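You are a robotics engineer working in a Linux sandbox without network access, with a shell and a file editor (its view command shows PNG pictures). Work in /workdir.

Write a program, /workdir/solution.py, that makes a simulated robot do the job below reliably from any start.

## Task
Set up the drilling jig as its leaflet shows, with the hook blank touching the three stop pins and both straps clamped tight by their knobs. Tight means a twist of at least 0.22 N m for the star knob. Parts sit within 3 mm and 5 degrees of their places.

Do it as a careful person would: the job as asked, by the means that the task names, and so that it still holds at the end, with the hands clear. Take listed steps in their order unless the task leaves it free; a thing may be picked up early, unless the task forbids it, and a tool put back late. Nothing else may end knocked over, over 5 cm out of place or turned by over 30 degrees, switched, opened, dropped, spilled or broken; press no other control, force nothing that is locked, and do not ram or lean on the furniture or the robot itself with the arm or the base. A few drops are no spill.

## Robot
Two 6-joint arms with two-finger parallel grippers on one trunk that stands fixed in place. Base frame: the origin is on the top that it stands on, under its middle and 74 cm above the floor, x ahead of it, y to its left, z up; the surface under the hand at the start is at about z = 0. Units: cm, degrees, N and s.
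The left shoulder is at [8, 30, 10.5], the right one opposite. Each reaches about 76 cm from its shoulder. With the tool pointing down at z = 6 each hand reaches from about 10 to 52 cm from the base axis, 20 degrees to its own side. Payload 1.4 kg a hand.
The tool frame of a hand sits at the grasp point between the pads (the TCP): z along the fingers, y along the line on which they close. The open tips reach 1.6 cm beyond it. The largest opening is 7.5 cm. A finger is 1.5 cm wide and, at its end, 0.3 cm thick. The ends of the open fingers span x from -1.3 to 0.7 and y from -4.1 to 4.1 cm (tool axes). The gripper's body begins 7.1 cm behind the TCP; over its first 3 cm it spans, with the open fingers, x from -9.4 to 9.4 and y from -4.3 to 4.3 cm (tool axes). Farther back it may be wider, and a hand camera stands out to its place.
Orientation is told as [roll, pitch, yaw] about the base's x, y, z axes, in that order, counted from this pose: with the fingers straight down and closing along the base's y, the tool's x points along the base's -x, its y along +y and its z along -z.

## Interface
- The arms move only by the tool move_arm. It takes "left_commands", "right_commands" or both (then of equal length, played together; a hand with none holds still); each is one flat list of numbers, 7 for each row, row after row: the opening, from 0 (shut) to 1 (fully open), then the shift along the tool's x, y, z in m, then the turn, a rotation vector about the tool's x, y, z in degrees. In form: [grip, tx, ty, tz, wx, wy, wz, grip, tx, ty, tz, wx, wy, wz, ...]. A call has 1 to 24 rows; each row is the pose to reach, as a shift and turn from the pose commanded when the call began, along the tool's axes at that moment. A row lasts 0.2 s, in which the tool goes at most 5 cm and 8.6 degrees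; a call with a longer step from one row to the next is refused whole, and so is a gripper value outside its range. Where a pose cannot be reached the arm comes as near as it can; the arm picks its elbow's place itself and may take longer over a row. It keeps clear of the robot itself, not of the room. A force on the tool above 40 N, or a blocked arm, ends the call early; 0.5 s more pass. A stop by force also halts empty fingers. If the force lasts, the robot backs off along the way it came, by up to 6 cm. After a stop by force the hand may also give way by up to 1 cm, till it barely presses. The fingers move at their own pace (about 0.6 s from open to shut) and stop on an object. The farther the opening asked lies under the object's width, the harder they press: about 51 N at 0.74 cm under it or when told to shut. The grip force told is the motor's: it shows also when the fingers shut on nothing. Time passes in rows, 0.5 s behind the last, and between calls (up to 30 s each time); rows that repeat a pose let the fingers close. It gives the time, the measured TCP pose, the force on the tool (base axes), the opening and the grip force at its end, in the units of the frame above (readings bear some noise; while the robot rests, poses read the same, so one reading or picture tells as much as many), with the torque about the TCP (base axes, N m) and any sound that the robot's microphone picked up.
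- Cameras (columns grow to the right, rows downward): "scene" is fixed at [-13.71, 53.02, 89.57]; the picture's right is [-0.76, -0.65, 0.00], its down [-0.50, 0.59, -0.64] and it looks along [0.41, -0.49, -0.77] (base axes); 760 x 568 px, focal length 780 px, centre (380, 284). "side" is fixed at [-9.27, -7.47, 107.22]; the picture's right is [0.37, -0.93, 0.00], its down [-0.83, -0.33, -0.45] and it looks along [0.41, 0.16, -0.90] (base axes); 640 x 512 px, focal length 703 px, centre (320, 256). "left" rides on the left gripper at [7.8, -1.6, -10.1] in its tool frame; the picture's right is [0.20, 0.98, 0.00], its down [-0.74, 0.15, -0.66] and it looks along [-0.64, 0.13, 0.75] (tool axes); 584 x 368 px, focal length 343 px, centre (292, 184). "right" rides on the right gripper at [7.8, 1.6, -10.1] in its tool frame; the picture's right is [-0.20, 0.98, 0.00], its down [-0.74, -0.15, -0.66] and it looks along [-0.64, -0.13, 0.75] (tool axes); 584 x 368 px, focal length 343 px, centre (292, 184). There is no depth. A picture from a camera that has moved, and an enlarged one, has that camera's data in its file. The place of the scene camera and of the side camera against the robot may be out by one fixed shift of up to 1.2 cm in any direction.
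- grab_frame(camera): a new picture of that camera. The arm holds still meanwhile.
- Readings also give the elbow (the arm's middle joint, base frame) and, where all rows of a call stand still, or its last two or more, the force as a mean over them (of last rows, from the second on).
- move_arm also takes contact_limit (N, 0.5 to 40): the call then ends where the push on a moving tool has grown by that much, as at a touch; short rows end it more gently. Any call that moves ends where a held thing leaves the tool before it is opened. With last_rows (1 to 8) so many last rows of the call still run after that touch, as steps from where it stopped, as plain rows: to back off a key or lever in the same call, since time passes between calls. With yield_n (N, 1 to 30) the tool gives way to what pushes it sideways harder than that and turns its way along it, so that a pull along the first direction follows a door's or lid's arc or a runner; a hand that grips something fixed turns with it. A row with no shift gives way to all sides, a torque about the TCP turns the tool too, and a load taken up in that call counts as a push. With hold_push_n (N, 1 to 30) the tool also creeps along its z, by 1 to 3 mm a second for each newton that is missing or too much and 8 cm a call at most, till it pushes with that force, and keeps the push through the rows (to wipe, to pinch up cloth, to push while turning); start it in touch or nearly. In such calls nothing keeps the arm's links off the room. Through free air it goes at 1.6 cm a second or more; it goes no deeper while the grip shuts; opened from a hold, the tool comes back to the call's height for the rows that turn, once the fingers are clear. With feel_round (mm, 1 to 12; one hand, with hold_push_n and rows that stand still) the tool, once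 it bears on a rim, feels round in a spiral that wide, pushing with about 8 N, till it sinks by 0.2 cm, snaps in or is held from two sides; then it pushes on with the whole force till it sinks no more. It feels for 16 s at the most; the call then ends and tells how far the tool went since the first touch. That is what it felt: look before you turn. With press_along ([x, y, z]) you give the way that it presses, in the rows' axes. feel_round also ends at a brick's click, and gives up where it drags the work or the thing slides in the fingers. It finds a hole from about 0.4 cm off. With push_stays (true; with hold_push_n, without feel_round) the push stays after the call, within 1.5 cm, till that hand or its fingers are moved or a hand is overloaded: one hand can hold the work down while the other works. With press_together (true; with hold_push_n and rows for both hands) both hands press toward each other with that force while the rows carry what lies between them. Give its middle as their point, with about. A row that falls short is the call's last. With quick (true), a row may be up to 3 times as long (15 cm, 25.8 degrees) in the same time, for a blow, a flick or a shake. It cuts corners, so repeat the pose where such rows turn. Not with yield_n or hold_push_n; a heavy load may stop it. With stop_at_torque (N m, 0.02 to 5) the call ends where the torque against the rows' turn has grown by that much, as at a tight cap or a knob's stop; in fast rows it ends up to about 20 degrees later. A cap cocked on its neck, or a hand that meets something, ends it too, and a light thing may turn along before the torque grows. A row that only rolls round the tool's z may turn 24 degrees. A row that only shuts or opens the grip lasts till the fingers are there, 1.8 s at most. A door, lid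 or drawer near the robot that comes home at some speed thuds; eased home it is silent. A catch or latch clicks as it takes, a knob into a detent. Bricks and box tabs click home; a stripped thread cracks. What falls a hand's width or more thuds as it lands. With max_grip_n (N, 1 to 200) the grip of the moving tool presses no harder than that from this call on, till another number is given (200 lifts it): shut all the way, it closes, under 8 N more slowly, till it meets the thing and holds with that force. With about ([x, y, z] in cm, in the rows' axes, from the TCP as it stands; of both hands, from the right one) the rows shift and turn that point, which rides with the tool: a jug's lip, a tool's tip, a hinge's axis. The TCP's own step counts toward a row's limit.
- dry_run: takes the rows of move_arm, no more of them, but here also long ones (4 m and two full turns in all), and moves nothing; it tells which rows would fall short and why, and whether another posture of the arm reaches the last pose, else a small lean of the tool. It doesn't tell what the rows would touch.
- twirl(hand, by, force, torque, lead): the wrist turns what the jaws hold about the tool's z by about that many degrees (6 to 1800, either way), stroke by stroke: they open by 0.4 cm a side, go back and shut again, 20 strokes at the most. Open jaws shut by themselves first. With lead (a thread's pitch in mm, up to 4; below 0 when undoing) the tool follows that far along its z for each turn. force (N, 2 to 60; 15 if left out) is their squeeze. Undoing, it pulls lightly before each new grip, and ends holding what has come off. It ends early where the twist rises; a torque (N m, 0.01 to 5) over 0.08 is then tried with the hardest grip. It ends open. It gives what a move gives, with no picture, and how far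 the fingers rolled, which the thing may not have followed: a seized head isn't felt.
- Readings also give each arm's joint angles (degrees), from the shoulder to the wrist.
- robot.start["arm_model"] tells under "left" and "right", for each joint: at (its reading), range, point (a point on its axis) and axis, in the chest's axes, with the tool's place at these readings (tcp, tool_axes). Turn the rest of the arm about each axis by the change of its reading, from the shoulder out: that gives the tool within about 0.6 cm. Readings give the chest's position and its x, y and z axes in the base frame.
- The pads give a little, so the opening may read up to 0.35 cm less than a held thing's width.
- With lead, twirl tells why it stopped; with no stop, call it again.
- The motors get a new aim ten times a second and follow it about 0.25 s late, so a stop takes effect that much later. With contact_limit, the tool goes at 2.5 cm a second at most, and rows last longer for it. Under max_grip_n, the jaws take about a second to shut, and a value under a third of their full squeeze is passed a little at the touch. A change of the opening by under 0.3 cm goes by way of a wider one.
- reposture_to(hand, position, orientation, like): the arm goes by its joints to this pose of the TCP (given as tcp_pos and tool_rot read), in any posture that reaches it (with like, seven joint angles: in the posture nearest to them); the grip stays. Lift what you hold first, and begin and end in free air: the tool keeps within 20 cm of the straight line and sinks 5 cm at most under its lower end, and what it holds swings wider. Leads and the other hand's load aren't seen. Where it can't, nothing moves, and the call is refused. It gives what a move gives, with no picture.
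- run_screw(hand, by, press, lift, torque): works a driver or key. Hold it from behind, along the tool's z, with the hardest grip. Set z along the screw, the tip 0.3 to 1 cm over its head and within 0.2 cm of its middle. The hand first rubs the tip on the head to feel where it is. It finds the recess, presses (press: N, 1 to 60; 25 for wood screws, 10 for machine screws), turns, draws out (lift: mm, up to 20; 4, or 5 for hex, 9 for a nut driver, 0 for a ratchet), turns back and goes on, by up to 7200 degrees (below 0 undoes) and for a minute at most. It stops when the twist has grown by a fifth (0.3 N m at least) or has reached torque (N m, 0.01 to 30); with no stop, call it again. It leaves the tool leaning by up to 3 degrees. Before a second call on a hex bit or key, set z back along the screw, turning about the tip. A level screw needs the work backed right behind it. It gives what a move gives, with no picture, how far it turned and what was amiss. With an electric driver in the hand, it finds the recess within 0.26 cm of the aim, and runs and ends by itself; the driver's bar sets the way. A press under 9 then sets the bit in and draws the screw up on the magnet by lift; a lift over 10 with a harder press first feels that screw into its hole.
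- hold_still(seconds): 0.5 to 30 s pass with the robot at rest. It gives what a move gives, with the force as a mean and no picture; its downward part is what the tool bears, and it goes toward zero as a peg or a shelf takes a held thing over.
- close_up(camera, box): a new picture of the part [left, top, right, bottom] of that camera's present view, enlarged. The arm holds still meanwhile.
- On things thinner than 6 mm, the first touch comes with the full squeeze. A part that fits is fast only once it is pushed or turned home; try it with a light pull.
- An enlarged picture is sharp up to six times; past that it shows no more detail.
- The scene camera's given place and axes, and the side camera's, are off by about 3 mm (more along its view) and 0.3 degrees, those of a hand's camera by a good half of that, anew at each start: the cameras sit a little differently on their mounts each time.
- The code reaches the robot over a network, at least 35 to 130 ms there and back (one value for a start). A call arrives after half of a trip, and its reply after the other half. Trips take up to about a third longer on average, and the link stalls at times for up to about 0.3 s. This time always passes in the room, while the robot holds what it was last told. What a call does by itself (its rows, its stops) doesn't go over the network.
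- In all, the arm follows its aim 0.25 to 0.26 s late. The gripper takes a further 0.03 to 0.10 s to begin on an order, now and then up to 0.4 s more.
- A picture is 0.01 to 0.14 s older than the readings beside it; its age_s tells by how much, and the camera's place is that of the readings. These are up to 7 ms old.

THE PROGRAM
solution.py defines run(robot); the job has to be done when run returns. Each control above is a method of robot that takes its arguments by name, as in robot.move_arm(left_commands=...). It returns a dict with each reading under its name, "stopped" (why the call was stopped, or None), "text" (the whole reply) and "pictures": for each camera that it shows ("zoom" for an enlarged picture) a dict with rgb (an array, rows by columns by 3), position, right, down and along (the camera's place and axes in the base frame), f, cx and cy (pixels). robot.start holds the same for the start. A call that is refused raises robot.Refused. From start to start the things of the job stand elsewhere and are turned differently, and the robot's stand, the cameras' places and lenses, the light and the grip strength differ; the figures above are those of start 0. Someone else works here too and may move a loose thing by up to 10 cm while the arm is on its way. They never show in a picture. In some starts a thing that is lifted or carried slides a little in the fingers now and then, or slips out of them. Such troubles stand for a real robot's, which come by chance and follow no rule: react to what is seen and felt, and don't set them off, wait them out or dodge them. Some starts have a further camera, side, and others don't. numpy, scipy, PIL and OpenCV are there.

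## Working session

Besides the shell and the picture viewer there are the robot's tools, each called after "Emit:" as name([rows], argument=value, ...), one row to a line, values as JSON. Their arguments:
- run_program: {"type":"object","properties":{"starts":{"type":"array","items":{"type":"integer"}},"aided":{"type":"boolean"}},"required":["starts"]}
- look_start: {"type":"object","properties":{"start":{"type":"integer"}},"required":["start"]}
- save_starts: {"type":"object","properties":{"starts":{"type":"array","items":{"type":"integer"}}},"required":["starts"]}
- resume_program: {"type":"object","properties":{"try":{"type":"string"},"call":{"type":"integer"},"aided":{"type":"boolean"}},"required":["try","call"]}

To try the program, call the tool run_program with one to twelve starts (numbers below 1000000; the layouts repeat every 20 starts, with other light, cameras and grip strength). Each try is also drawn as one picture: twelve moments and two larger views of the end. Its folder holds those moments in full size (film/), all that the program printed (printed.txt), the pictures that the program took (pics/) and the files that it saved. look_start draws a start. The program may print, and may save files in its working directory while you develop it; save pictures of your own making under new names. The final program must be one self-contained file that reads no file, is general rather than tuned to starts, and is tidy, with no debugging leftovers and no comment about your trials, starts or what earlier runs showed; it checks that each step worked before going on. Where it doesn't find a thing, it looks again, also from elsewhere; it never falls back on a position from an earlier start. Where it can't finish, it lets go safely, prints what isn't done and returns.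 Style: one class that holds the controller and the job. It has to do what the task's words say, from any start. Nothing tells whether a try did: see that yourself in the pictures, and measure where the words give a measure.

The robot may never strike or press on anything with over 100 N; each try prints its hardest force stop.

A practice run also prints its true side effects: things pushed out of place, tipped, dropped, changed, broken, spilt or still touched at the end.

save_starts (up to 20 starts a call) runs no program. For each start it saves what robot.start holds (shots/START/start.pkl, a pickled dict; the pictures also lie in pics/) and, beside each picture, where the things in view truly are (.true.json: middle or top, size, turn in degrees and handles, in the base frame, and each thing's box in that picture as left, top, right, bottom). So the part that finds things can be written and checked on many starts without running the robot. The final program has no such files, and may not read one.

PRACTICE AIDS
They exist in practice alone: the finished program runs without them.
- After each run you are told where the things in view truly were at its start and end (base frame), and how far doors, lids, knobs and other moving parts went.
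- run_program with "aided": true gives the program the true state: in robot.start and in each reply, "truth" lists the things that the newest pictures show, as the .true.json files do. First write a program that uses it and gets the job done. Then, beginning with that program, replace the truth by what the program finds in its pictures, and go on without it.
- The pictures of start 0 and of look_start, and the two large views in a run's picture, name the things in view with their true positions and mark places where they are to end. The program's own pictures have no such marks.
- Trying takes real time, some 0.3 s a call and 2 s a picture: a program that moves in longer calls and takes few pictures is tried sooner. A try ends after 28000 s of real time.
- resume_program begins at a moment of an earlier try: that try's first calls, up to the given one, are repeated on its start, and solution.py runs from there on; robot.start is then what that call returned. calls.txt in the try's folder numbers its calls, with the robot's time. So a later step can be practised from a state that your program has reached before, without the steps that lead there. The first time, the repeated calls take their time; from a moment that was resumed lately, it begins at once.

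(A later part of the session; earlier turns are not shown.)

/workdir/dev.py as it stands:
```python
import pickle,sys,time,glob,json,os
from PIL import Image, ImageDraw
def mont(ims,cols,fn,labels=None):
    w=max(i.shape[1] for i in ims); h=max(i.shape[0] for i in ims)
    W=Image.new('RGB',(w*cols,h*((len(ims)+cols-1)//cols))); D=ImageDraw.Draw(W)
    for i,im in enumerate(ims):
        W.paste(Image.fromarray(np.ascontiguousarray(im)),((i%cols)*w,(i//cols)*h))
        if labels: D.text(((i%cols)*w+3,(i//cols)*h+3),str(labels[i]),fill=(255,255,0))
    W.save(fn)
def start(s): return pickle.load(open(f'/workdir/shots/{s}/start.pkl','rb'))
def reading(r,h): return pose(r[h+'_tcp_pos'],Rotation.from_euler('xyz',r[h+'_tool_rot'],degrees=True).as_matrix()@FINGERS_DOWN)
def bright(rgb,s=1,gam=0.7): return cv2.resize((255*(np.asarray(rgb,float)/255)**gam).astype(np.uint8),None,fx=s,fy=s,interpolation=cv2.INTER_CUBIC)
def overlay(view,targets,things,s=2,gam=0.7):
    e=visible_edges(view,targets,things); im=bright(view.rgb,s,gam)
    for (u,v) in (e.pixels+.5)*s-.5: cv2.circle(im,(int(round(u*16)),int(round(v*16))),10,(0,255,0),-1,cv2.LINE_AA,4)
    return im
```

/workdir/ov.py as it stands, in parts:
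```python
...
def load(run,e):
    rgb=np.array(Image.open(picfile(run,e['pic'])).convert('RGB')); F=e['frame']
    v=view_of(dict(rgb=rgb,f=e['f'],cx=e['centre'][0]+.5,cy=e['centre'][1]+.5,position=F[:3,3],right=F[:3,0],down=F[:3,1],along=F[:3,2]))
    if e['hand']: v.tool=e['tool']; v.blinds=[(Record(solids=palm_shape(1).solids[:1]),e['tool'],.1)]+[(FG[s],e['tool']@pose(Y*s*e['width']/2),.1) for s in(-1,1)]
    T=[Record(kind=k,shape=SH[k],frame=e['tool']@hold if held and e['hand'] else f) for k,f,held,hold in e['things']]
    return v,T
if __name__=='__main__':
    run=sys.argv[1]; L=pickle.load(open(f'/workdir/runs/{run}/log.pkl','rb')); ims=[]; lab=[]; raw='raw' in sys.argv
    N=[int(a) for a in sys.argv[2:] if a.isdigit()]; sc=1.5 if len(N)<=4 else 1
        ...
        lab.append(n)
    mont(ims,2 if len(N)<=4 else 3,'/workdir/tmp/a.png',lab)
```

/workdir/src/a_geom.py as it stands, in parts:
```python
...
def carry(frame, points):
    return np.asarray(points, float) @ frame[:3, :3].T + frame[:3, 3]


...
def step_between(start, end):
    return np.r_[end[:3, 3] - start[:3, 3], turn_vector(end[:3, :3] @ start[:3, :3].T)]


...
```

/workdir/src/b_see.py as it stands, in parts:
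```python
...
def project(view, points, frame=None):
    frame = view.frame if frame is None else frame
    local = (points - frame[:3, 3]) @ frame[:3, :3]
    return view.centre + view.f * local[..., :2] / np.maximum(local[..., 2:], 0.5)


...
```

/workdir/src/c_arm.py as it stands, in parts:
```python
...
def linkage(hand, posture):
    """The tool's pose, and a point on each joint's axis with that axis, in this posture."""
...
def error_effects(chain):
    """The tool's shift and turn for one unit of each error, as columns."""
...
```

View /workdir/runs/008_start0/film.png

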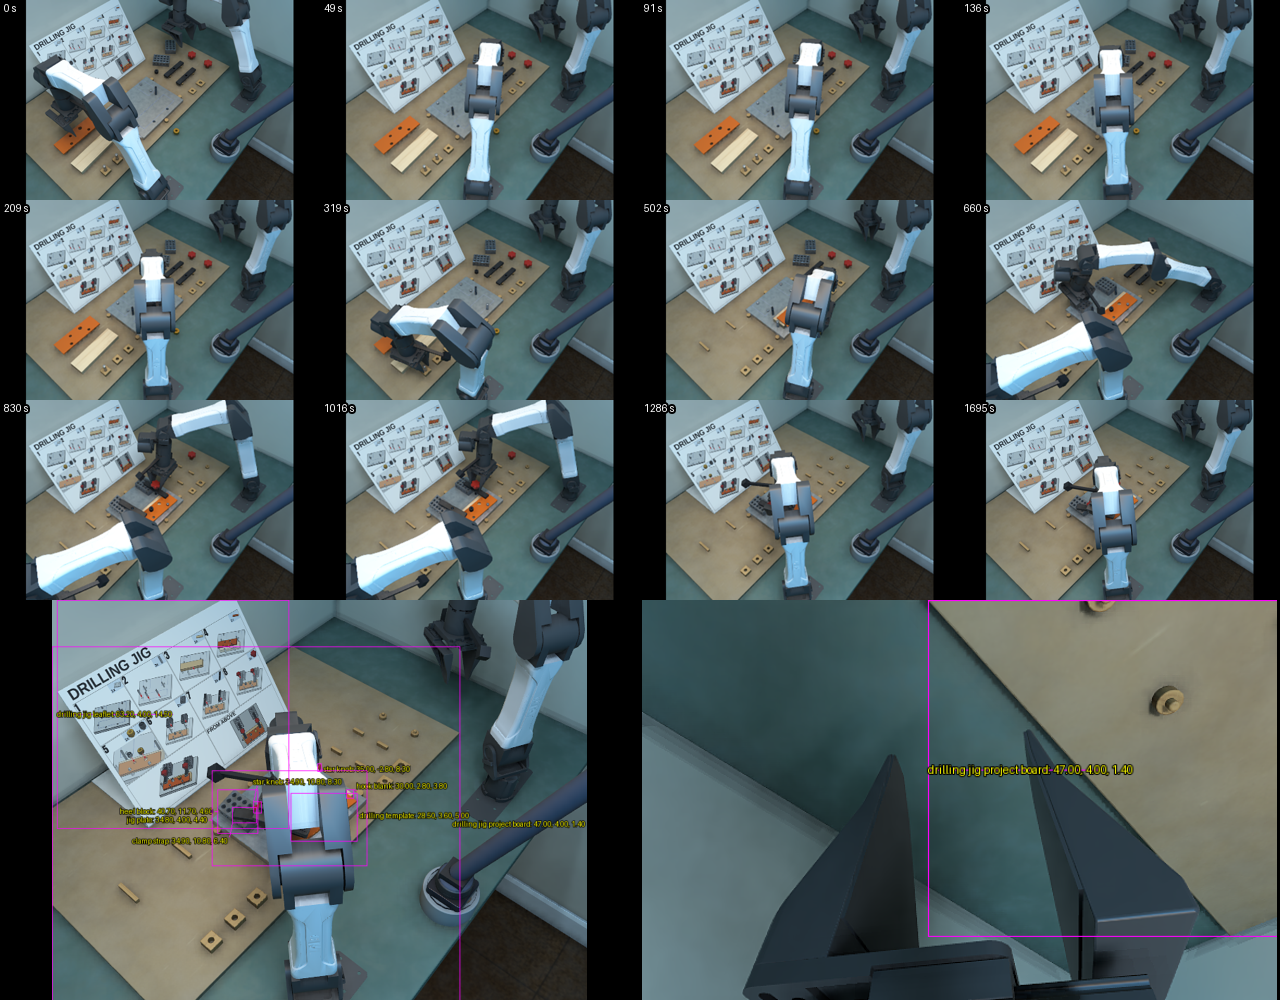

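```bash
cd /workdir && cut -c1-190 runs/008_start2/printed.txt | sed -e 's/      at/at/' -e 's/\] \[[^]]*\] lag/] lag/' | head -190
```

```text
4|0s == pin
19|23s brought left w 0.85 [-0.15 -0.02 4.01] [0.10 -0.13 -0.32]
20|23s at [0.01 0.36 2.59 0.03 0.08 0.20] F [-2.5  3.4 -1.4] lag [0.05 -0.15 -0.16] sup 0.81 0.56
24|26s at [0.04 0.10 1.26 0.57 -0.02 -0.03] F [0.4 0.7 0.4] lag [-0.02 -0.03 0.16] sup 0.80 0.56
26|26s at [0.02 -0.09 1.25 -0.27 -0.14 0.01] F [ 1.8 -1.2  0.7] lag [-0.03 -0.03 0.14] sup 0.81 0.56
32|30s at [-0.06 -0.07 1.33 -0.25 0.03 -0.05] F [ 0.9 -0.1 -0.2] lag [-0.06 0.02 -0.02] sup 0.80 0.55
37|34s at [-0.02 -0.01 0.91 0.00 -0.03 -0.07] F [-0.2  0.3  1.6] lag [-0.11 0.01 -0.49] sup 0.81 0.66
39|36s at [-0.02 -0.00 0.91 0.02 -0.01 -0.07] F [ 0.1 -0.8  1.4] lag [-0.09 0.02 -0.56] sup 0.81 0.67
41|37s at [-0.03 -0.00 0.79 -0.03 0.01 -0.10] F [ 0.2 -0.3  0.5] lag [-0.07 0.02 -0.52] sup 0.81 0.71
41|37s entered
43|39s at [-0.03 0.00 -0.02 -0.15 -0.11 -0.10] F [-0.3  0.5  2.6] lag [-0.00 0.05 -0.82] sup 0.81 0.92
45|40s at [-0.03 0.00 -0.02 -0.23 -0.14 -0.10] F [ 1.1 -1.2  5.1] lag [-0.04 0.04 -1.11] sup 0.81 0.92
47|41s at [-0.02 -0.00 -0.03 -0.30 -0.18 -0.09] F [ 2.2 -3.8  9.1] lag [-0.07 0.05 -1.36] sup 0.82 0.92
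49|42s at [-0.02 -0.01 -0.02 -0.36 -0.22 -0.09] F [ 2.9 -3.3 10.5] lag [-0.02 0.09 -1.65] sup 0.81 0.93
54|46s RESULT pin [0.01 -0.03 -0.06 -0.21 -0.20 -0.00] 0.57 ([26.5, 5.0, 3.9], -135.0, 0, [1.6, 6.1])
54|46s == pin
66|63s brought left w 0.86 [-0.06 -0.01 4.10] [0.10 0.11 -0.00]
67|63s at [-0.00 0.24 2.51 -0.15 -0.04 0.31] F [-2.5  2.3 -2.1] lag [0.00 -0.12 0.02] sup 0.78 0.74
70|65s at [-0.00 0.09 1.20 0.43 0.19 0.02] F [-1.5  1.8 -0.1] lag [-0.13 -0.01 -0.12] sup 0.76 0.62
74|67s at [0.06 0.03 1.23 0.13 -0.25 0.05] F [-0.1  0.5 -1.6] lag [-0.11 -0.01 0.18] sup 0.77 0.62
75|67s at [0.06 0.02 1.24 0.10 -0.26 0.04] F [-0.1  0.5 -1.6] lag [-0.11 -0.01 0.18] sup 0.77 0.61
77|69s at [-0.06 0.02 1.00 -0.09 0.05 -0.25] F [-0.3 -0.2  1.9] lag [-0.09 -0.05 -0.53] sup 0.78 0.68
79|70s at [-0.07 0.04 0.79 -0.04 0.17 -0.27] F [0.  0.6 2.2] lag [-0.02 -0.07 -0.38] sup 0.77 0.70
79|70s entered
81|72s at [-0.03 0.07 -0.05 -0.03 0.00 -0.25] F [ 0.9 -0.8  4.4] lag [-0.06 -0.01 -0.68] sup 0.78 0.91
83|73s at [-0.04 0.07 -0.05 0.10 0.04 -0.22] F [ 3.8 -1.7  7.6] lag [0.00 0.07 -0.97] sup 0.77 0.91
85|74s at [-0.04 0.08 -0.06 0.03 -0.05 -0.24] F [ 1.4 -1.8 10.5] lag [-0.06 0.03 -1.24] sup 0.78 0.91
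87|76s at [-0.04 0.08 -0.05 0.09 -0.03 -0.24] F [ 2.  -1.3  9.1] lag [-0.05 0.07 -1.53] sup 0.78 0.91
92|80s RESULT pin [-0.04 0.03 -0.09 0.32 0.16 -0.27] 0.63 ([26.5, 13.0, 3.9], -135.0, 0, [1.6, 6.1])
92|80s == pin
106|97s brought left w 0.85 [0.03 -0.02 4.14] [0.11 -0.35 0.64]
107|97s at [0.31 -0.01 2.63 -0.12 -0.68 0.05] F [-0.3  0.3  1.1] lag [-0.13 -0.07 -0.22] sup 0.80 0.64
109|98s at [0.04 0.02 1.30 0.13 -0.27 0.06] F [-0.5 -0.3  1.7] lag [-0.10 -0.08 -0.22] sup 0.79 0.65
111|100s at [-0.15 0.03 1.19 0.44 1.98 0.02] F [ 2.1 -1.2  6.4] lag [-0.12 -0.07 -0.75] sup 0.79 0.73
113|101s at [-0.25 0.03 0.28 0.19 2.03 -0.01] F [ 0.5 -0.1  0.5] lag [0.09 -0.14 0.08] sup 0.78 0.85
113|101s entered
115|102s at [-0.24 0.03 0.01 0.05 1.86 0.01] F [ 2.6 -1.6  7.3] lag [-0.06 -0.02 -0.71] sup 0.78 0.85
117|104s at [-0.24 0.03 0.01 -0.08 1.75 0.01] F [ 3.3 -1.1  9.6] lag [-0.06 -0.05 -1.00] sup 0.78 0.85
119|105s at [-0.24 0.03 0.01 -0.20 1.70 0.01] F [ 3.3 -1.9 11.7] lag [-0.07 -0.05 -1.28] sup 0.78 0.88
121|106s at [-0.25 0.02 0.02 -0.44 1.37 0.01] F [ 2.9 -1.6 12.8] lag [-0.04 -0.02 -1.57] sup 0.77 0.87
126|110s RESULT pin [-0.19 0.04 -0.02 0.27 1.46 0.06] 0.63 ([29.8, 18.5, 3.9], -138.0, 0, [1.6, 6.1])
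126|110s == blank
145|140s brought left w 5.45 [-0.07 0.01 1.89] [-0.18 -0.01 90.19]
146|140s at [0.06 -0.11 1.11 0.12 -0.67 -0.15] F [ 0.3 -0.4  1.3] lag [-0.13 0.08 -0.31] sup 0.72 0.88
148|141s at [0.30 -0.43 0.29 1.11 -0.73 0.29] F [-2.1 -0.8  0.3] lag [-0.04 0.01 -0.21] sup 0.75 0.87
150|143s at [0.33 -0.31 0.25 1.40 -0.40 0.16] F [-0.8 -1.1 -0.4] lag [-0.04 -0.01 0.11] sup 0.74 0.86
156|147s at [0.34 -0.18 0.34 1.23 -0.40 0.06] F [ 1.5 -3.   3.5] lag [-0.08 0.01 -0.27] sup 0.73 0.87
163|153s at [0.31 -0.20 0.22 1.49 -1.18 -0.35] F [ 2.9 -3.2  3.9] lag [-0.65 0.45 -0.00] sup 0.73 0.87
165|154s at [0.30 -0.21 0.24 1.53 -1.76 -0.32] F [ 3.9 -3.8  5. ] lag [-0.90 0.65 -0.13] sup 0.72 0.86
167|155s at [0.30 -0.22 0.24 1.54 -1.88 -0.32] F [ 4.5 -4.   7.9] lag [-0.98 0.77 -0.43] sup 0.72 0.85
170|157s RESULT blank [0.32 -0.26 0.20 2.09 -0.64 -0.17] 0.87 ([30.2, 9.0, 3.8], -91.0, 0, [2.8, 4.7])
170|157s == template
189|176s  look 69 l UNSURE 0.73/14 c0 d [0.00 0.00 0.00 0.00 0.00 0.00] 0.1s
191|183s brought left w 5.74 [1.25 -0.01 1.96] [8.01 -7.80 -90.10]
192|183s at [0.34 -0.45 2.23 -1.15 -0.73 0.14] F [-1.1  2.7 -0.3] lag [-0.16 0.16 -0.35] sup 0.77 0.89
199|188s at [0.05 0.07 1.44 0.23 -0.03 -0.01] F [ 0.1 -0.1  1.1] lag [-0.08 -0.17 -0.31] sup 0.77 0.90
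201|189s at [0.04 0.07 1.44 0.27 0.01 -0.03] F [ 1.3 -1.1  2.2] lag [-0.11 -0.05 -0.09] sup 0.77 0.90
208|194s at [0.00 0.10 1.44 0.19 -0.07 -0.05] F [-1.6  2.3  1.4] lag [-0.06 -0.21 -0.22] sup 0.78 0.90
215|200s at [0.05 0.03 1.05 3.72 0.15 -0.11] F [0.  0.5 2.2] lag [-0.26 0.21 -0.49] sup 0.76 0.91
217|201s at [0.07 -0.18 0.19 1.00 0.25 -0.04] F [-0.4  2.   1.8] lag [-0.22 0.17 0.13] sup 0.75 0.91
217|201s entered
219|202s at [0.07 -0.19 0.13 0.73 0.32 0.00] F [-0.2  0.9  3.5] lag [0.01 0.06 -0.55] sup 0.75 0.91
221|203s at [0.08 -0.19 0.05 0.23 0.35 0.02] F [ 0.9 -1.3  6.9] lag [-0.05 0.05 -0.76] sup 0.75 0.88
225|206s RESULT template [0.07 -0.16 0.03 0.01 0.23 -0.13] 0.94 ([28.3, 8.9, 5.0], -90.0, 0, [4.7, 5.3])
225|206s == small bush
239|224s brought left w 1.62 [-0.17 0.02 2.30] [0.19 -0.88 -0.12]
240|224s at [-0.08 -0.46 1.81 -0.95 -0.87 0.04] F [ 1.8 -1.7  1. ] lag [0.01 0.27 -0.31] sup 0.70 0.75
246|228s at [0.00 0.06 0.77 0.01 0.03 0.16] F [ 0.1 -1.1 -1.3] lag [0.12 -0.05 0.20] sup 0.70 0.72
248|230s at [0.10 -0.05 0.64 -0.32 -0.43 0.12] F [ 1.  -0.3  5. ] lag [-0.14 0.11 -0.73] sup 0.69 0.76
250|231s at [0.11 -0.05 0.63 -0.32 -0.51 0.07] F [ 2.1 -0.5  5.6] lag [-0.24 0.17 -0.81] sup 0.69 0.76
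252|233s at [0.11 -0.05 0.62 -0.52 -0.75 -0.07] F [-0.6  2.2  3.9] lag [-0.33 0.16 -0.87] sup 0.69 0.76
254|234s at [0.11 -0.05 0.62 -0.48 -0.73 -0.02] F [1.3 0.2 5.6] lag [-0.40 0.23 -0.95] sup 0.69 0.74
256|235s at [0.11 -0.05 0.61 -0.42 -0.82 0.01] F [-0.3  1.1  5.8] lag [-0.48 0.27 -1.02] sup 0.69 0.75
259|237s at [-0.05 0.09 0.77 0.02 -0.15 -0.11] F [ 2.1 -1.8 -0.4] lag [-0.01 -0.08 0.27] sup 0.69 0.73
261|238s at [-0.02 -0.03 0.94 -0.04 0.17 -0.09] F [-5.   3.7 -2.8] lag [-0.05 -0.10 -0.20] sup 0.68 0.76
263|240s at [0.13 -0.14 0.39 -0.31 -0.12 -0.16] F [ 0.2 -0.7  0.2] lag [-0.12 0.21 -0.40] sup 0.67 0.76
265|241s at [-0.02 -0.06 0.17 -0.06 0.27 -0.09] F [-1.2  1.   0.1] lag [-0.06 0.29 -0.24] sup 0.56 0.75
265|241s entered
267|242s at [0.00 -0.10 0.05 -0.17 0.33 -0.11] F [ 2.1 -2.2  2.5] lag [-0.08 0.06 -0.45] sup 0.56 0.77
271|245s RESULT small bush [-0.05 -0.09 0.05 -0.40 0.16 -0.11] 0.82 ([29.3, 11.2, 5.7], -59.0, 0, [4.7, 6.6])
271|245s == large bush
289|263s brought left w 2.09 [-0.09 -0.01 2.21] [-0.32 0.34 -0.21]
290|263s at [-0.45 -0.28 1.64 -0.26 0.23 -0.52] F [-0.6 -0.7  0.8] lag [0.09 0.13 -0.17] sup 0.60 0.70
297|268s at [-0.07 0.07 0.77 -0.14 -0.06 0.13] F [-1.1  0.4 -1.1] lag [0.02 -0.07 0.27] sup 0.58 0.74
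300|270s at [0.08 -0.06 0.83 -0.25 -0.30 0.13] F [-3.6  2.9 -2.4] lag [-0.05 0.04 -0.13] sup 0.60 0.77
307|275s at [0.12 -0.03 0.74 -0.13 -0.08 0.14] F [ 1.5 -2.1 -0.8] lag [-0.06 0.00 0.16] sup 0.59 0.78
314|281s at [-0.01 -0.03 0.31 -0.40 -0.10 0.30] F [-0.2 -0.4  1.6] lag [0.02 0.09 -0.41] sup 0.58 0.80
314|281s entered
316|282s at [0.00 -0.02 0.08 -0.48 -0.11 0.31] F [ 0.8 -1.1  2.1] lag [-0.08 -0.02 -0.53] sup 0.57 0.82
320|285s RESULT large bush [0.00 -0.03 0.07 -1.39 -0.04 0.29] 0.75 ([29.4, 6.8, 5.7], 77.0, 0, [4.7, 6.6])
320|285s == block
341|314s brought right w 5.1 [0.22 -0.02 2.36] [-0.10 7.04 0.11]
342|314s at [0.03 -0.91 0.85 -1.73 -0.98 0.89] F [6.6 6.6 1.5] lag [-0.08 0.16 0.45] sup 0.78 0.75
349|320s at [0.03 -0.05 0.26 -0.46 0.08 -0.16] F [ 1.1  1.1 -6.5] lag [-0.06 0.07 0.67] sup 0.79 0.77
353|323s at [-0.05 -0.04 1.10 -0.15 -0.18 0.03] F [ 0.9  0.7 -3. ] lag [-0.06 -0.02 -0.61] sup 0.79 0.76
355|324s at [-0.01 -0.05 0.05 -0.45 0.08 0.05] F [ 6.1  6.  -2.7] lag [0.01 0.09 0.37] sup 0.79 0.78
355|324s entered
357|325s at [0.00 -0.06 0.03 -0.31 -0.10 0.13] F [-0.5  0.3 -3.5] lag [0.04 0.07 -0.09] sup 0.78 0.78
361|329s RESULT block [-0.05 -0.05 0.04 -0.34 0.64 0.04] 0.76 ([40.5, 2.2, 4.1], 90.0, 0, [2.8, 5.3])
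361|329s == block
406|396s brought left w 5.04 [-0.06 0.01 2.27] [-0.00 -0.07 0.08]
407|396s at [0.28 -0.24 1.02 0.81 0.36 -0.13] F [-6.8  1.9 -5.9] lag [0.01 -0.01 0.25] sup 0.73 0.64
414|401s at [0.30 -0.07 1.26 -0.13 -0.86 -0.00] F [ 0.9 -0.2 -4.3] lag [-0.10 -0.06 -0.46] sup 0.74 0.65
421|406s at [0.11 -0.02 1.03 -0.15 0.12 0.18] F [-5.   2.2 -6.5] lag [-0.03 -0.09 0.13] sup 0.73 0.64
428|411s at [0.10 0.07 0.92 0.03 0.10 0.13] F [-0.9 -0.9 -5.3] lag [0.07 -0.23 0.34] sup 0.73 0.63
432|414s at [0.03 0.08 0.25 -0.02 -0.10 0.06] F [ 7.7 -3.4 -3.3] lag [0.04 -0.03 0.09] sup 0.72 0.62
432|414s entered
434|415s at [0.03 0.08 -0.01 -0.07 -0.10 -0.00] F [ 2.7 -1.3 -2.8] lag [-0.09 0.00 -0.49] sup 0.73 0.63
438|418s RESULT block [-0.01 0.09 -0.01 0.33 0.17 0.36] 0.73 ([40.5, 15.8, 4.1], 90.0, 0, [2.8, 5.3])
438|418s == strap
459|449s brought right w 2.13 [-0.08 -0.03 1.62] [2.04 -0.18 -0.14]
460|449s at [0.20 -0.28 2.91 -1.37 -0.01 -0.13] F [7.8 7.6 0.6] lag [-0.16 0.16 0.39] sup 0.75 0.89
467|454s at [-0.06 -0.13 2.77 -0.43 -0.31 -0.04] F [ 1.1  0.5 -2.3] lag [-0.00 0.05 -0.49] sup 0.73 0.90
474|459s at [-0.16 0.04 2.45 -0.08 0.25 0.27] F [ 6.4  3.7 -1.2] lag [0.04 -0.06 0.25] sup 0.71 0.92
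481|464s at [-0.05 0.07 2.44 -0.04 -0.10 0.03] F [ 3.   2.3 -1.2] lag [0.07 0.07 0.30] sup 0.72 0.92
486|468s at [-0.18 -0.02 1.85 -0.19 -0.17 0.11] F [ 4.6  4.2 -0.8] lag [0.13 0.03 0.32] sup 0.71 0.93
486|468s entered
488|470s at [-0.20 -0.03 0.15 -0.12 -0.43 0.11] F [4.4 4.8 0.9] lag [0.08 -0.03 0.02] sup 0.66 0.89
490|471s at [-0.21 -0.04 0.18 0.08 -0.68 0.15] F [4.8 5.7 1.2] lag [0.04 0.01 -0.30] sup 0.66 0.88
492|472s at [-0.21 -0.04 0.19 0.30 -0.76 0.10] F [4.4 4.  3.9] lag [0.04 0.00 -0.56] sup 0.66 0.89
494|473s at [-0.21 -0.04 0.20 0.54 -0.70 0.05] F [4.9 3.4 3.5] lag [0.08 -0.04 -0.85] sup 0.67 0.89
499|477s RESULT strap [-0.24 -0.12 0.11 0.64 -0.37 -0.43] 0.88 ([34.8, 2.1, 5.8], -90.0, 0, [5.3, 6.3])
499|477s == strap
Traceback (most recent call last):
  File "solution.py", line 1207, in run
    arm,g=j.bring(th,g); j.goal=g; j.say('brought',arm.hand,'w',arm.width,f2(th.hold[:3,3]),f2(turn_vector(th.hold@FINGERS_DOWN4)))
          ~~~~~~~^^^^^^
  File "solution.py", line 1129, in bring
    self.pick(leg, thing)
    ~~~~~~~~~^^^^^^^^^^^^
  File "solution.py", line 1058, in pick
    self.travel(arm, lifted(thing.frame @ leg.pick.tool, over + 1.5), grip.width + 1.6)
    ~~~~~~~~~~~^^^^^^^^^^^^^^^^^^^^^^^^^^^^^^^^^^^^^^^^^^^^^^^^^^^^^^^^^^^^^^^^^^^^^^^^
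  File "solution.py", line 794, in travel
    if self.follow(arm, best.legs, opening)["stopped"] and not arm.held:
       ~~~~~~~~~~~^^^^^^^^^^^^^^^^^^^^^^^^^
  File "solution.py", line 713, in follow
    reply = self.send(arm, [np.clip(row, JOINT_LOW, JOINT_HIGH) for row in rows], opening, **options)
  File "solution.py", line 683, in send
    self.note(reply)
    ~~~~~~~~~^^^^^^^
  File "solution.py", line 636, in note
    self.forget_play(arm, np.exp(-np.abs(posture - arm.posture) / 3))
                                         ~~~~~~~~^~~~~~~~~~~~~
TypeError: unsupported operand type(s) for -: 'NoneType' and 'float'
503|496s == knob
521|520s brought right w 3.65 [0.01 -0.06 2.49] [1.36 1.53 0.84]
522|520s at [0.10 -0.26 2.41 -0.09 0.35 0.18] F [3.8 3.9 1. ] lag [-0.09 0.09 0.31] sup 0.74 0.56
529|525s at [0.12 -0.08 1.55 -0.02 -0.02 -0.26] F [-0.9 -2.  -2.4] lag [-0.18 0.04 -0.06] sup 0.74 0.55
536|530s at [-0.08 -0.02 1.66 0.05 0.22 0.16] F [-3.3 -4.5 -3.4] lag [0.00 0.01 0.04] sup 0.73 0.54
538|531s at [0.03 -0.03 1.40 0.52 0.59 -0.44] F [2.7 3.7 1.9] lag [0.03 -0.06 0.31] sup 0.73 0.54
540|533s at [0.09 0.06 1.24 1.03 -0.24 -0.13] F [4.8 3.5 3.7] lag [-0.05 -0.04 -0.12] sup 0.73 0.56
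542|534s at [0.09 0.07 1.23 1.43 -0.24 -0.17] F [2.2 0.6 1.5] lag [-0.05 -0.05 -0.32] sup 0.73 0.56
   ! 543 twirl {'hand': 'right', 'by': 360, 'force': 25, 'torque': 0.4, 'lead': 1.25} ['fingers rolled: 50.0', 'strokes: 1', 'stopped: the grip shut on nothing'] the grip shut on nothing
544|555s twirled [0.09 0.55 1.17 4.81 0.31 -53.91] 0.0 [-0.6 -0.9  0.7] [-0.06  0.01  0.01] ([35.1, 5.9, 4.1], 164.0, 180, [2.8, 5.3])
   ! 545 twirl {'hand': 'right', 'by': 720, 'force': 25, 'torque': 0.4, 'lead': 1.25} ['fingers rolled: 0.0', 'strokes: 0', 'stopped: the jaws are shut, and hold nothing'] the jaws are shut,
546|558s twirled [0.09 0.56 1.17 4.80 0.44 -53.92] 0.0 [0.2 0.2 0.5] [-0.04  0.06 -0.01] ([35.1, 5.9, 4.1], 164.0, 180, [2.8, 5.3])
   ! 547 twirl {'hand': 'right', 'by': 720, 'force': 25, 'torque': 0.4, 'lead': 1.25} ['fingers rolled: 0.0', 'strokes: 0', 'stopped: the jaws are shut, and hold nothing'] the jaws are shut,
548|560s twirled [0.09 0.55 1.16 4.79 0.48 -53.92] 0.0 [-0.1  0.7  0.6] [-0.04  0.05  0.01] ([35.1, 5.9, 4.1], 164.0, 180, [2.8, 5.3])
   ! 549 twirl {'hand': 'right', 'by': 720, 'force': 25, 'torque': 0.4, 'lead': 1.25} ['fingers rolled: 0.0', 'strokes: 0', 'stopped: the jaws are shut, and hold nothing'] the jaws are shut,
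550|562s twirled [0.09 0.55 1.16 4.77 0.50 -53.92] 0.0 [ 0.2 -0.1  0.4] [-0.05  0.03 -0.03] ([35.1, 5.9, 4.1], 164.0, 180, [2.8, 5.3])
   ! 551 twirl {'hand': 'right', 'by': 720, 'force': 25, 'torque': 0.4, 'lead': 1.25} ['fingers rolled: 0.0', 'strokes: 0', 'stopped: the jaws are shut, and hold nothing'] the jaws are shut,
552|564s twirled [0.09 0.55 1.15 4.76 0.52 -53.91] 0.0 [-0.1 -0.1  0.3] [-0.02  0.05  0.01] ([35.1, 5.9, 4.1], 164.0, 180, [2.8, 5.3])
   ! 553 twirl {'hand': 'right', 'by': 720, 'force': 25, 'torque': 0.4, 'lead': 1.25} ['fingers rolled: 0.0', 'strokes: 0', 'stopped: the jaws are shut, and hold nothing'] the jaws are shut,
554|567s twirled [0.09 0.55 1.15 4.75 0.54 -53.92] 0.0 [0.  0.2 0.9] [-0.05  0.    0.  ] ([35.1, 5.9, 4.1], 164.0, 180, [2.8, 5.3])
   ! 555 twirl {'hand': 'right', 'by': 720, 'force': 25, 'torque': 0.4, 'lead': 1.25} ['fingers rolled: 0.0', 'strokes: 0', 'stopped: the jaws are shut, and hold nothing'] the jaws are shut,
556|569s twirled [0.09 0.55 1.14 4.75 0.56 -53.91] 0.0 [-0.3  0.6  0.3] [-0.02  0.01  0.  ] ([35.1, 5.9, 4.1], 164.0, 180, [2.8, 5.3])
   ! 557 twirl {'hand': 'right', 'by': 720, 'force': 25, 'torque': 0.4, 'lead': 1.25} ['fingers rolled: 0.0', 'strokes: 0', 'stopped: the jaws are shut, and hold nothing'] the jaws are shut,
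558|571s twirled [0.09 0.55 1.13 4.74 0.57 -53.89] 0.0 [-0.9 -0.4  1.4] [-0.03  0.02 -0.01] ([35.1, 5.9, 4.1], 164.0, 180, [2.8, 5.3])
561|574s RESULT knob [0.10 0.17 1.02 0.27 -0.84 0.24] 0.16 ([35.1, 5.9, 4.1], 164.0, 180, [2.8, 5.3])
561|574s == knob
606|632s brought left w 3.66 [-0.04 0.01 2.49] [1.12 2.06 -0.13]
607|632s at [0.02 -0.20 2.66 -0.09 0.54 -0.07] F [-0.2 -0.2  0.3] lag [-0.10 0.12 -0.30] sup 0.57 0.54
612|636s at [-0.08 0.06 1.45 0.30 0.71 -0.21] F [ 1.4 -0.8 -0.7] lag [-0.03 -0.09 0.07] sup 0.58 0.55
619|641s at [0.04 0.04 1.54 0.21 -0.15 0.05] F [ 2.8 -0.9  2.3] lag [-0.11 0.08 -0.20] sup 0.57 0.56
621|642s at [0.06 -0.11 1.31 -0.25 -0.37 0.08] F [ 2.4 -2.6  3.8] lag [-0.13 -0.00 -0.71] sup 0.57 0.56
623|643s at [0.06 -0.10 1.31 -0.13 -0.38 0.12] F [ 3.5 -2.6  6.9] lag [-0.14 0.01 -0.90] sup 0.57 0.56
   ! 624 twirl {'hand': 'left', 'by': 360, 'force': 25, 'torque': 0.4, 'lead': 1.25} ['fingers rolled: 113.0', 'strokes: 5'] None
625|707s twirled [0.31 -0.04 -0.14 8.13 -3.18 -123.13] 7.51 [ 0.7 -0.7  1.1] [-0.02 -0.02  0.02] ([34.9, 15.8, 8.3], -96.0, 0, [7.1, 9.6])
   ! 626 twirl {'hand': 'left', 'by': 720, 'force': 25, 'torque': 0.4, 'lead': 1.25} ['fingers rolled: 3.0', 'strokes: 3', 'stopped: the arm has no room for the strokes'] the arm has no room
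627|766s twirled [0.17 -0.07 -1.35 8.87 -1.76 -133.19] 3.48 [-0.1  1.2  0.9] [-0.13 -0.02 -0.01] ([34.9, 15.8, 8.3], -96.0, 0, [7.1, 9.6])
   ! 628 twirl {'hand': 'left', 'by': 720, 'force': 25, 'torque': 0.4, 'lead': 1.25} ['fingers rolled: 1.0', 'strokes: 1', 'stopped: the grip shut on nothing'] the grip shut on nothing
629|810s twirled [0.37 -0.81 -2.69 8.96 -2.44 -134.83] 4.62 [-0.1  0.6  1. ] [-0.88 -0.43 -0.34] ([34.9, 15.8, 8.3], -95.0, 0, [7.1, 9.6])
   ! 630 twirl {'hand': 'left', 'by': 720, 'force': 25, 'torque': 0.4, 'lead': 1.25} ['fingers rolled: 0.0', 'strokes: 0', 'stopped: the jaws are shut, and hold nothing'] the jaws are shut, 
631|812s twirled [0.18 -0.91 -2.63 8.05 -3.00 -135.34] 4.37 [0.3 1.7 3. ] [-0.61 -0.29 -0.3 ] ([34.9, 15.7, 8.4], -92.0, 1, [7.1, 9.7])
   ! 632 twirl {'hand': 'left', 'by': 720, 'force': 25, 'torque': 0.4, 'lead': 1.25} ['fingers rolled: 3.0', 'strokes: 3'] None
633|879s twirled [-0.28 -0.61 -2.66 9.82 -0.78 -135.30] 7.46 [ 1.7 -0.4  0.1] [0.06 0.04 0.06] ([34.9, 15.7, 8.3], -81.0, 0, [7.1, 9.6])
   ! 634 twirl {'hand': 'left', 'by': 720, 'force': 25, 'torque': 0.4, 'lead': 1.25} ['fingers rolled: 3.0', 'strokes: 3'] None
635|955s twirled [-0.14 -1.21 -3.28 10.73 -2.03 -135.94] 7.46 [0.6 0.6 0.3] [-0.06  0.06  0.  ] ([34.9, 15.8, 8.3], -76.0, 0, [7.1, 9.6])
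   ! 636 twirl {'hand': 'left', 'by': 720, 'force': 25, 'torque': 0.4, 'lead': 1.25} ['fingers rolled: 1.0', 'strokes: 1', 'stopped: the grip shut on nothing'] the grip shut on nothing
```

```bash
cd /workdir && cat > t10.py <<'EOF'
import glob,sys
exec(''.join(open(f).read() for f in sorted(glob.glob('src/*.py'))+['dev.py']))
L=pickle.load(open(f'runs/{sys.argv[1]}/log.pkl','rb')); a,b=int(sys.argv[2]),int(sys.argv[3])
np.set_printoptions(precision=2,suppress=True,linewidth=200,floatmode='fixed',sign=' ')
prev=None
for e in L:
    if not a<=e['n']<=b: continue
    ch=linkage(e['hand'],e['posture']); J=error_effects(ch)[:,:6]; d=step_between(ch.tool,e['tool']); q=np.linalg.solve(J,d)
    if prev is None: q0=q; d0=d
    print(e['n'],e['pic'],'dq',e['posture']-(prev['posture'] if prev else e['posture']),'res',q-q0,'cart',d-d0); prev=e
EOF
python3 t10.py 008_start0 17 150
```

```text
17 10 dq [ 0.00  0.00  0.00  0.00  0.00  0.00] res [ 0.00  0.00  0.00  0.00  0.00  0.00] cart [ 0.00  0.00  0.00  0.00  0.00  0.00]
24 11 dq [-0.15  0.01  1.89 -2.20 -0.02 -0.05] res [-0.15 -0.04  0.07 -0.05  0.10  0.03] cart [-0.06 -0.02  0.00  0.03 -0.10 -0.19]
27 12 dq [-0.03  0.26 -0.18  0.62  0.06 -0.03] res [-0.14 -0.02 -0.01 -0.09  0.07  0.06] cart [-0.04 -0.06  0.01 -0.06 -0.12 -0.20]
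29 13 dq [ 0.06  0.07  0.33 -0.79 -0.03  0.06] res [-0.19 -0.08  0.08 -0.04  0.09  0.01] cart [-0.09 -0.03  0.02  0.02 -0.10 -0.20]
31 14 dq [-0.00 -0.17  0.23 -0.15 -0.01 -0.00] res [-0.19 -0.09  0.09 -0.08  0.09  0.02] cart [-0.08 -0.04  0.02 -0.01 -0.12 -0.20]
33 15 dq [ 0.09 -0.38  0.57 -0.48 -0.22  0.09] res [-0.19 -0.06  0.02 -0.03  0.16 -0.00] cart [-0.07 -0.04  0.03  0.02 -0.17 -0.19]
35 16 dq [-0.05  0.05 -0.08  0.13  0.01 -0.05] res [-0.15 -0.07  0.04 -0.10  0.16  0.02] cart [-0.03 -0.04  0.03 -0.02 -0.20 -0.17]
37 17 dq [ 0.01 -0.08  0.15 -0.07  0.00 -0.09] res [-0.15 -0.05 -0.02 -0.10  0.16  0.06] cart [-0.02 -0.06  0.03 -0.06 -0.22 -0.22]
40 18 dq [ 0.18  0.01 -1.12  1.14 -0.30  0.18] res [-0.15 -0.04  0.05 -0.16  0.09  0.08] cart [-0.03 -0.07 -0.01 -0.07 -0.15 -0.23]
42 19 dq [-0.21  0.33  0.09  0.13  0.55 -0.01] res [ 0.03 -0.03  0.03 -0.16  0.06  0.07] cart [ 0.06 -0.01 -0.00 -0.10 -0.14 -0.03]
45 20 dq [ 0.05  0.40 -0.22  0.15 -0.38 -0.15] res [-0.06 -0.07  0.08 -0.15  0.11  0.07] cart [ 0.01 -0.02  0.00 -0.05 -0.18 -0.12]
47 21 dq [ 0.07 -1.54  2.22 -2.38 -0.03 -0.03] res [-0.12  0.02  0.05 -0.04  0.12  0.09] cart [-0.04  0.00 -0.04  0.09 -0.07 -0.21]
51 22 dq [-0.02 -2.04  2.93 -3.09 -0.07 -0.03] res [-0.10 -0.04  0.00  0.04  0.12  0.13] cart [-0.04  0.03  0.02  0.06 -0.07 -0.23]
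53 23 dq [ 0.07 -0.27  0.40 -0.33 -0.02  0.07] res [-0.15 -0.08  0.03 -0.01  0.12  0.09] cart [-0.07 -0.00  0.03  0.01 -0.10 -0.25]
55 24 dq [ 0.03  0.31 -0.40  0.40 -0.08  0.03] res [-0.18 -0.07 -0.01  0.01  0.18  0.07] cart [-0.06 -0.01  0.04  0.02 -0.16 -0.25]
57 25 dq [ 0.02  0.44 -0.62  0.68  0.04 -0.08] res [-0.19 -0.05 -0.04 -0.06  0.14  0.12] cart [-0.05 -0.06  0.04 -0.06 -0.18 -0.31]
59 26 dq [-0.05  0.09 -0.12  0.12  0.11  0.05] res [-0.16 -0.11  0.04 -0.14  0.06  0.07] cart [-0.05 -0.06  0.04 -0.15 -0.15 -0.23]
62 27 dq [-0.17  0.04 -0.36  0.82 -0.06 -0.07] res [ 0.01  0.05  0.03 -0.04  0.12  0.08] cart [ 0.02  0.05 -0.05  0.09 -0.06 -0.08]
66 28 dq [ 0.29  0.05 -0.40 -0.03 -0.25  0.48] res [-0.22 -0.01  0.01  0.00  0.21  0.02] cart [-0.08 -0.02  0.00  0.11 -0.15 -0.25]
68 29 dq [-0.01  0.12 -0.05 -0.00  0.42 -0.21] res [-0.23 -0.08  0.08 -0.06  0.02  0.04] cart [-0.13 -0.05  0.01 -0.04 -0.03 -0.28]
75 30 dq [-0.08 -0.01 -0.13 -0.50  0.46 -0.29] res [-0.11 -0.06  0.05  0.01  0.10  0.06] cart [-0.05  0.02  0.02  0.04 -0.06 -0.17]
79 31 dq [-0.06 -0.05  0.72 -0.35 -0.39  0.24] res [-0.05 -0.10  0.03  0.00  0.03  0.08] cart [-0.04  0.02  0.04 -0.05 -0.04 -0.13]
81 32 dq [-0.01  0.02 -0.01 -0.01  0.00 -0.01] res [-0.04 -0.12  0.05  0.01  0.03  0.09] cart [-0.04  0.03  0.05 -0.05 -0.04 -0.13]
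83 33 dq [ 0.09 -0.13  0.15 -0.13 -0.01 -0.01] res [-0.12 -0.09  0.03  0.03  0.02  0.11] cart [-0.08  0.00  0.04 -0.03 -0.01 -0.23]
85 34 dq [-0.00 -0.03  0.07 -0.04  0.00 -0.00] res [-0.12 -0.09 -0.01  0.05  0.03  0.12] cart [-0.07 -0.00  0.05 -0.03 -0.03 -0.24]
87 35 dq [ 0.03  0.01 -0.01  0.00 -0.00  0.03] res [-0.14 -0.10  0.02  0.04  0.03  0.10] cart [-0.09 -0.01  0.05 -0.03 -0.02 -0.25]
90 36 dq [-0.03 -0.05 -0.91  1.07 -0.09  0.07] res [-0.10 -0.05 -0.09 -0.04  0.10  0.07] cart [-0.00 -0.05  0.06 -0.10 -0.15 -0.17]
97 37 dq [-0.33  0.01  0.93 -0.43  0.05 -0.33] res [ 0.04  0.00  0.06 -0.03  0.11  0.10] cart [ 0.03  0.07 -0.03  0.08 -0.05 -0.06]
104 38 dq [-0.04  0.57 -1.03  0.38 -0.21  0.06] res [-0.14 -0.05  0.09 -0.02  0.11  0.09] cart [-0.07  0.02 -0.01  0.07 -0.05 -0.23]
108 39 dq [ 0.02  0.24 -0.31  0.74  0.36 -0.18] res [-0.15 -0.01  0.03 -0.04  0.01  0.11] cart [-0.08 -0.03 -0.01 -0.02 -0.00 -0.27]
114 40 dq [ 0.03  0.31 -0.09 -0.01 -0.09  0.13] res [-0.09 -0.07 -0.01  0.06  0.11  0.04] cart [-0.04  0.02  0.05  0.04 -0.09 -0.14]
116 41 dq [ 0.02 -0.44  0.60 -0.56 -0.03 -0.08] res [-0.11 -0.09  0.01  0.07  0.14  0.07] cart [-0.05  0.03  0.05  0.06 -0.10 -0.18]
118 42 dq [-0.15 -0.72  0.98 -0.87  0.06 -0.15] res [ 0.03 -0.03 -0.03  0.10  0.13  0.07] cart [ 0.02  0.08  0.03  0.08 -0.07 -0.05]
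120 43 dq [ 0.13  0.02 -0.00 -0.01 -0.10  0.03] res [-0.08 -0.05 -0.03  0.10  0.19  0.06] cart [-0.02  0.05  0.04  0.11 -0.13 -0.14]
122 44 dq [-0.08 -0.34  0.49 -0.45 -0.02 -0.08] res [-0.02 -0.08 -0.02  0.10  0.21  0.10] cart [ 0.02  0.08  0.06  0.10 -0.16 -0.12]
125 45 dq [ 0.06 -0.13 -0.04  0.97 -0.05  0.17] res [-0.02  0.03 -0.02  0.02  0.12  0.06] cart [ 0.01  0.04 -0.02  0.08 -0.07 -0.08]
131 46 dq [ 0.31  2.71 -3.71  2.82 -0.16  0.41] res [-0.23 -0.04  0.05 -0.06  0.09 -0.00] cart [-0.11 -0.06  0.01  0.01 -0.11 -0.23]
138 47 dq [ 0.21 -0.50  0.80 -0.79 -0.14  0.11] res [-0.17  0.04 -0.03 -0.03  0.08  0.04] cart [-0.06 -0.05 -0.02  0.04 -0.07 -0.21]
140 48 dq [-0.06  0.07  0.08 -0.15  0.10 -0.06] res [-0.15 -0.02  0.02  0.02  0.01  0.07] cart [-0.09 -0.02  0.00  0.02  0.01 -0.22]
142 49 dq [ 0.01 -0.02  0.05 -0.03 -0.00  0.01] res [-0.15 -0.01 -0.01  0.04 -0.01  0.08] cart [-0.10 -0.02  0.01  0.02  0.03 -0.23]
144 50 dq [ 0.05  0.03  0.33 -0.38  0.10 -0.35] res [-0.21 -0.03  0.01  0.05 -0.02  0.07] cart [-0.13 -0.04  0.02  0.02  0.04 -0.28]
146 51 dq [-0.02  0.01  0.01 -0.02  0.00 -0.02] res [-0.19 -0.03 -0.01  0.07 -0.01  0.09] cart [-0.13 -0.03  0.02  0.03  0.04 -0.28]
148 52 dq [-0.06  0.27 -0.13  0.16  0.02  0.14] res [-0.14 -0.03 -0.01  0.00 -0.03  0.05] cart [-0.09 -0.04  0.02 -0.04  0.02 -0.19]
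150 53 dq [-0.06 -0.01  1.91 -2.19 -0.12 -0.06] res [-0.08 -0.02 -0.08  0.09  0.03  0.08] cart [-0.05  0.00  0.05 -0.00 -0.03 -0.17]
```

```bash
cd /workdir && cat > ovz.py <<'EOF'
# zoomed overlays round the held part: ovz.py RUN half n1 n2 ...
import sys
src=open('/workdir/ov.py').read(); exec(src[:src.index("if __name__")])
run=sys.argv[1]; half=int(sys.argv[2]); L=pickle.load(open(f'/workdir/runs/{run}/log.pkl','rb')); ims=[]; lab=[]
N=[int(a) for a in sys.argv[3:] if a.isdigit()]; sc=max(1,int(190/half))
for n in N:
    e=[e for e in L if e['pic']==n][-1]; v,T=load(run,e)
    H=[t for t,x in zip(T,e['things']) if x[2]]; p=H[0].frame[:3,3] if H else carry(e['tool'],(0,0,2))
    c=np.clip(project(v,p[None])[0].astype(int),half,v.size-half)
    for im in (bright(v.rgb,sc),overlay(v,T,T,sc)):
        ims.append(im[(c[1]-half)*sc:(c[1]+half)*sc,(c[0]-half)*sc:(c[0]+half)*sc]); lab.append(n)
mont(ims,4,'/workdir/tmp/a.png',lab)
EOF
python3 ovz.py 008_start0 45 10 19 20 22 50 53
```

```text
(no output)
```

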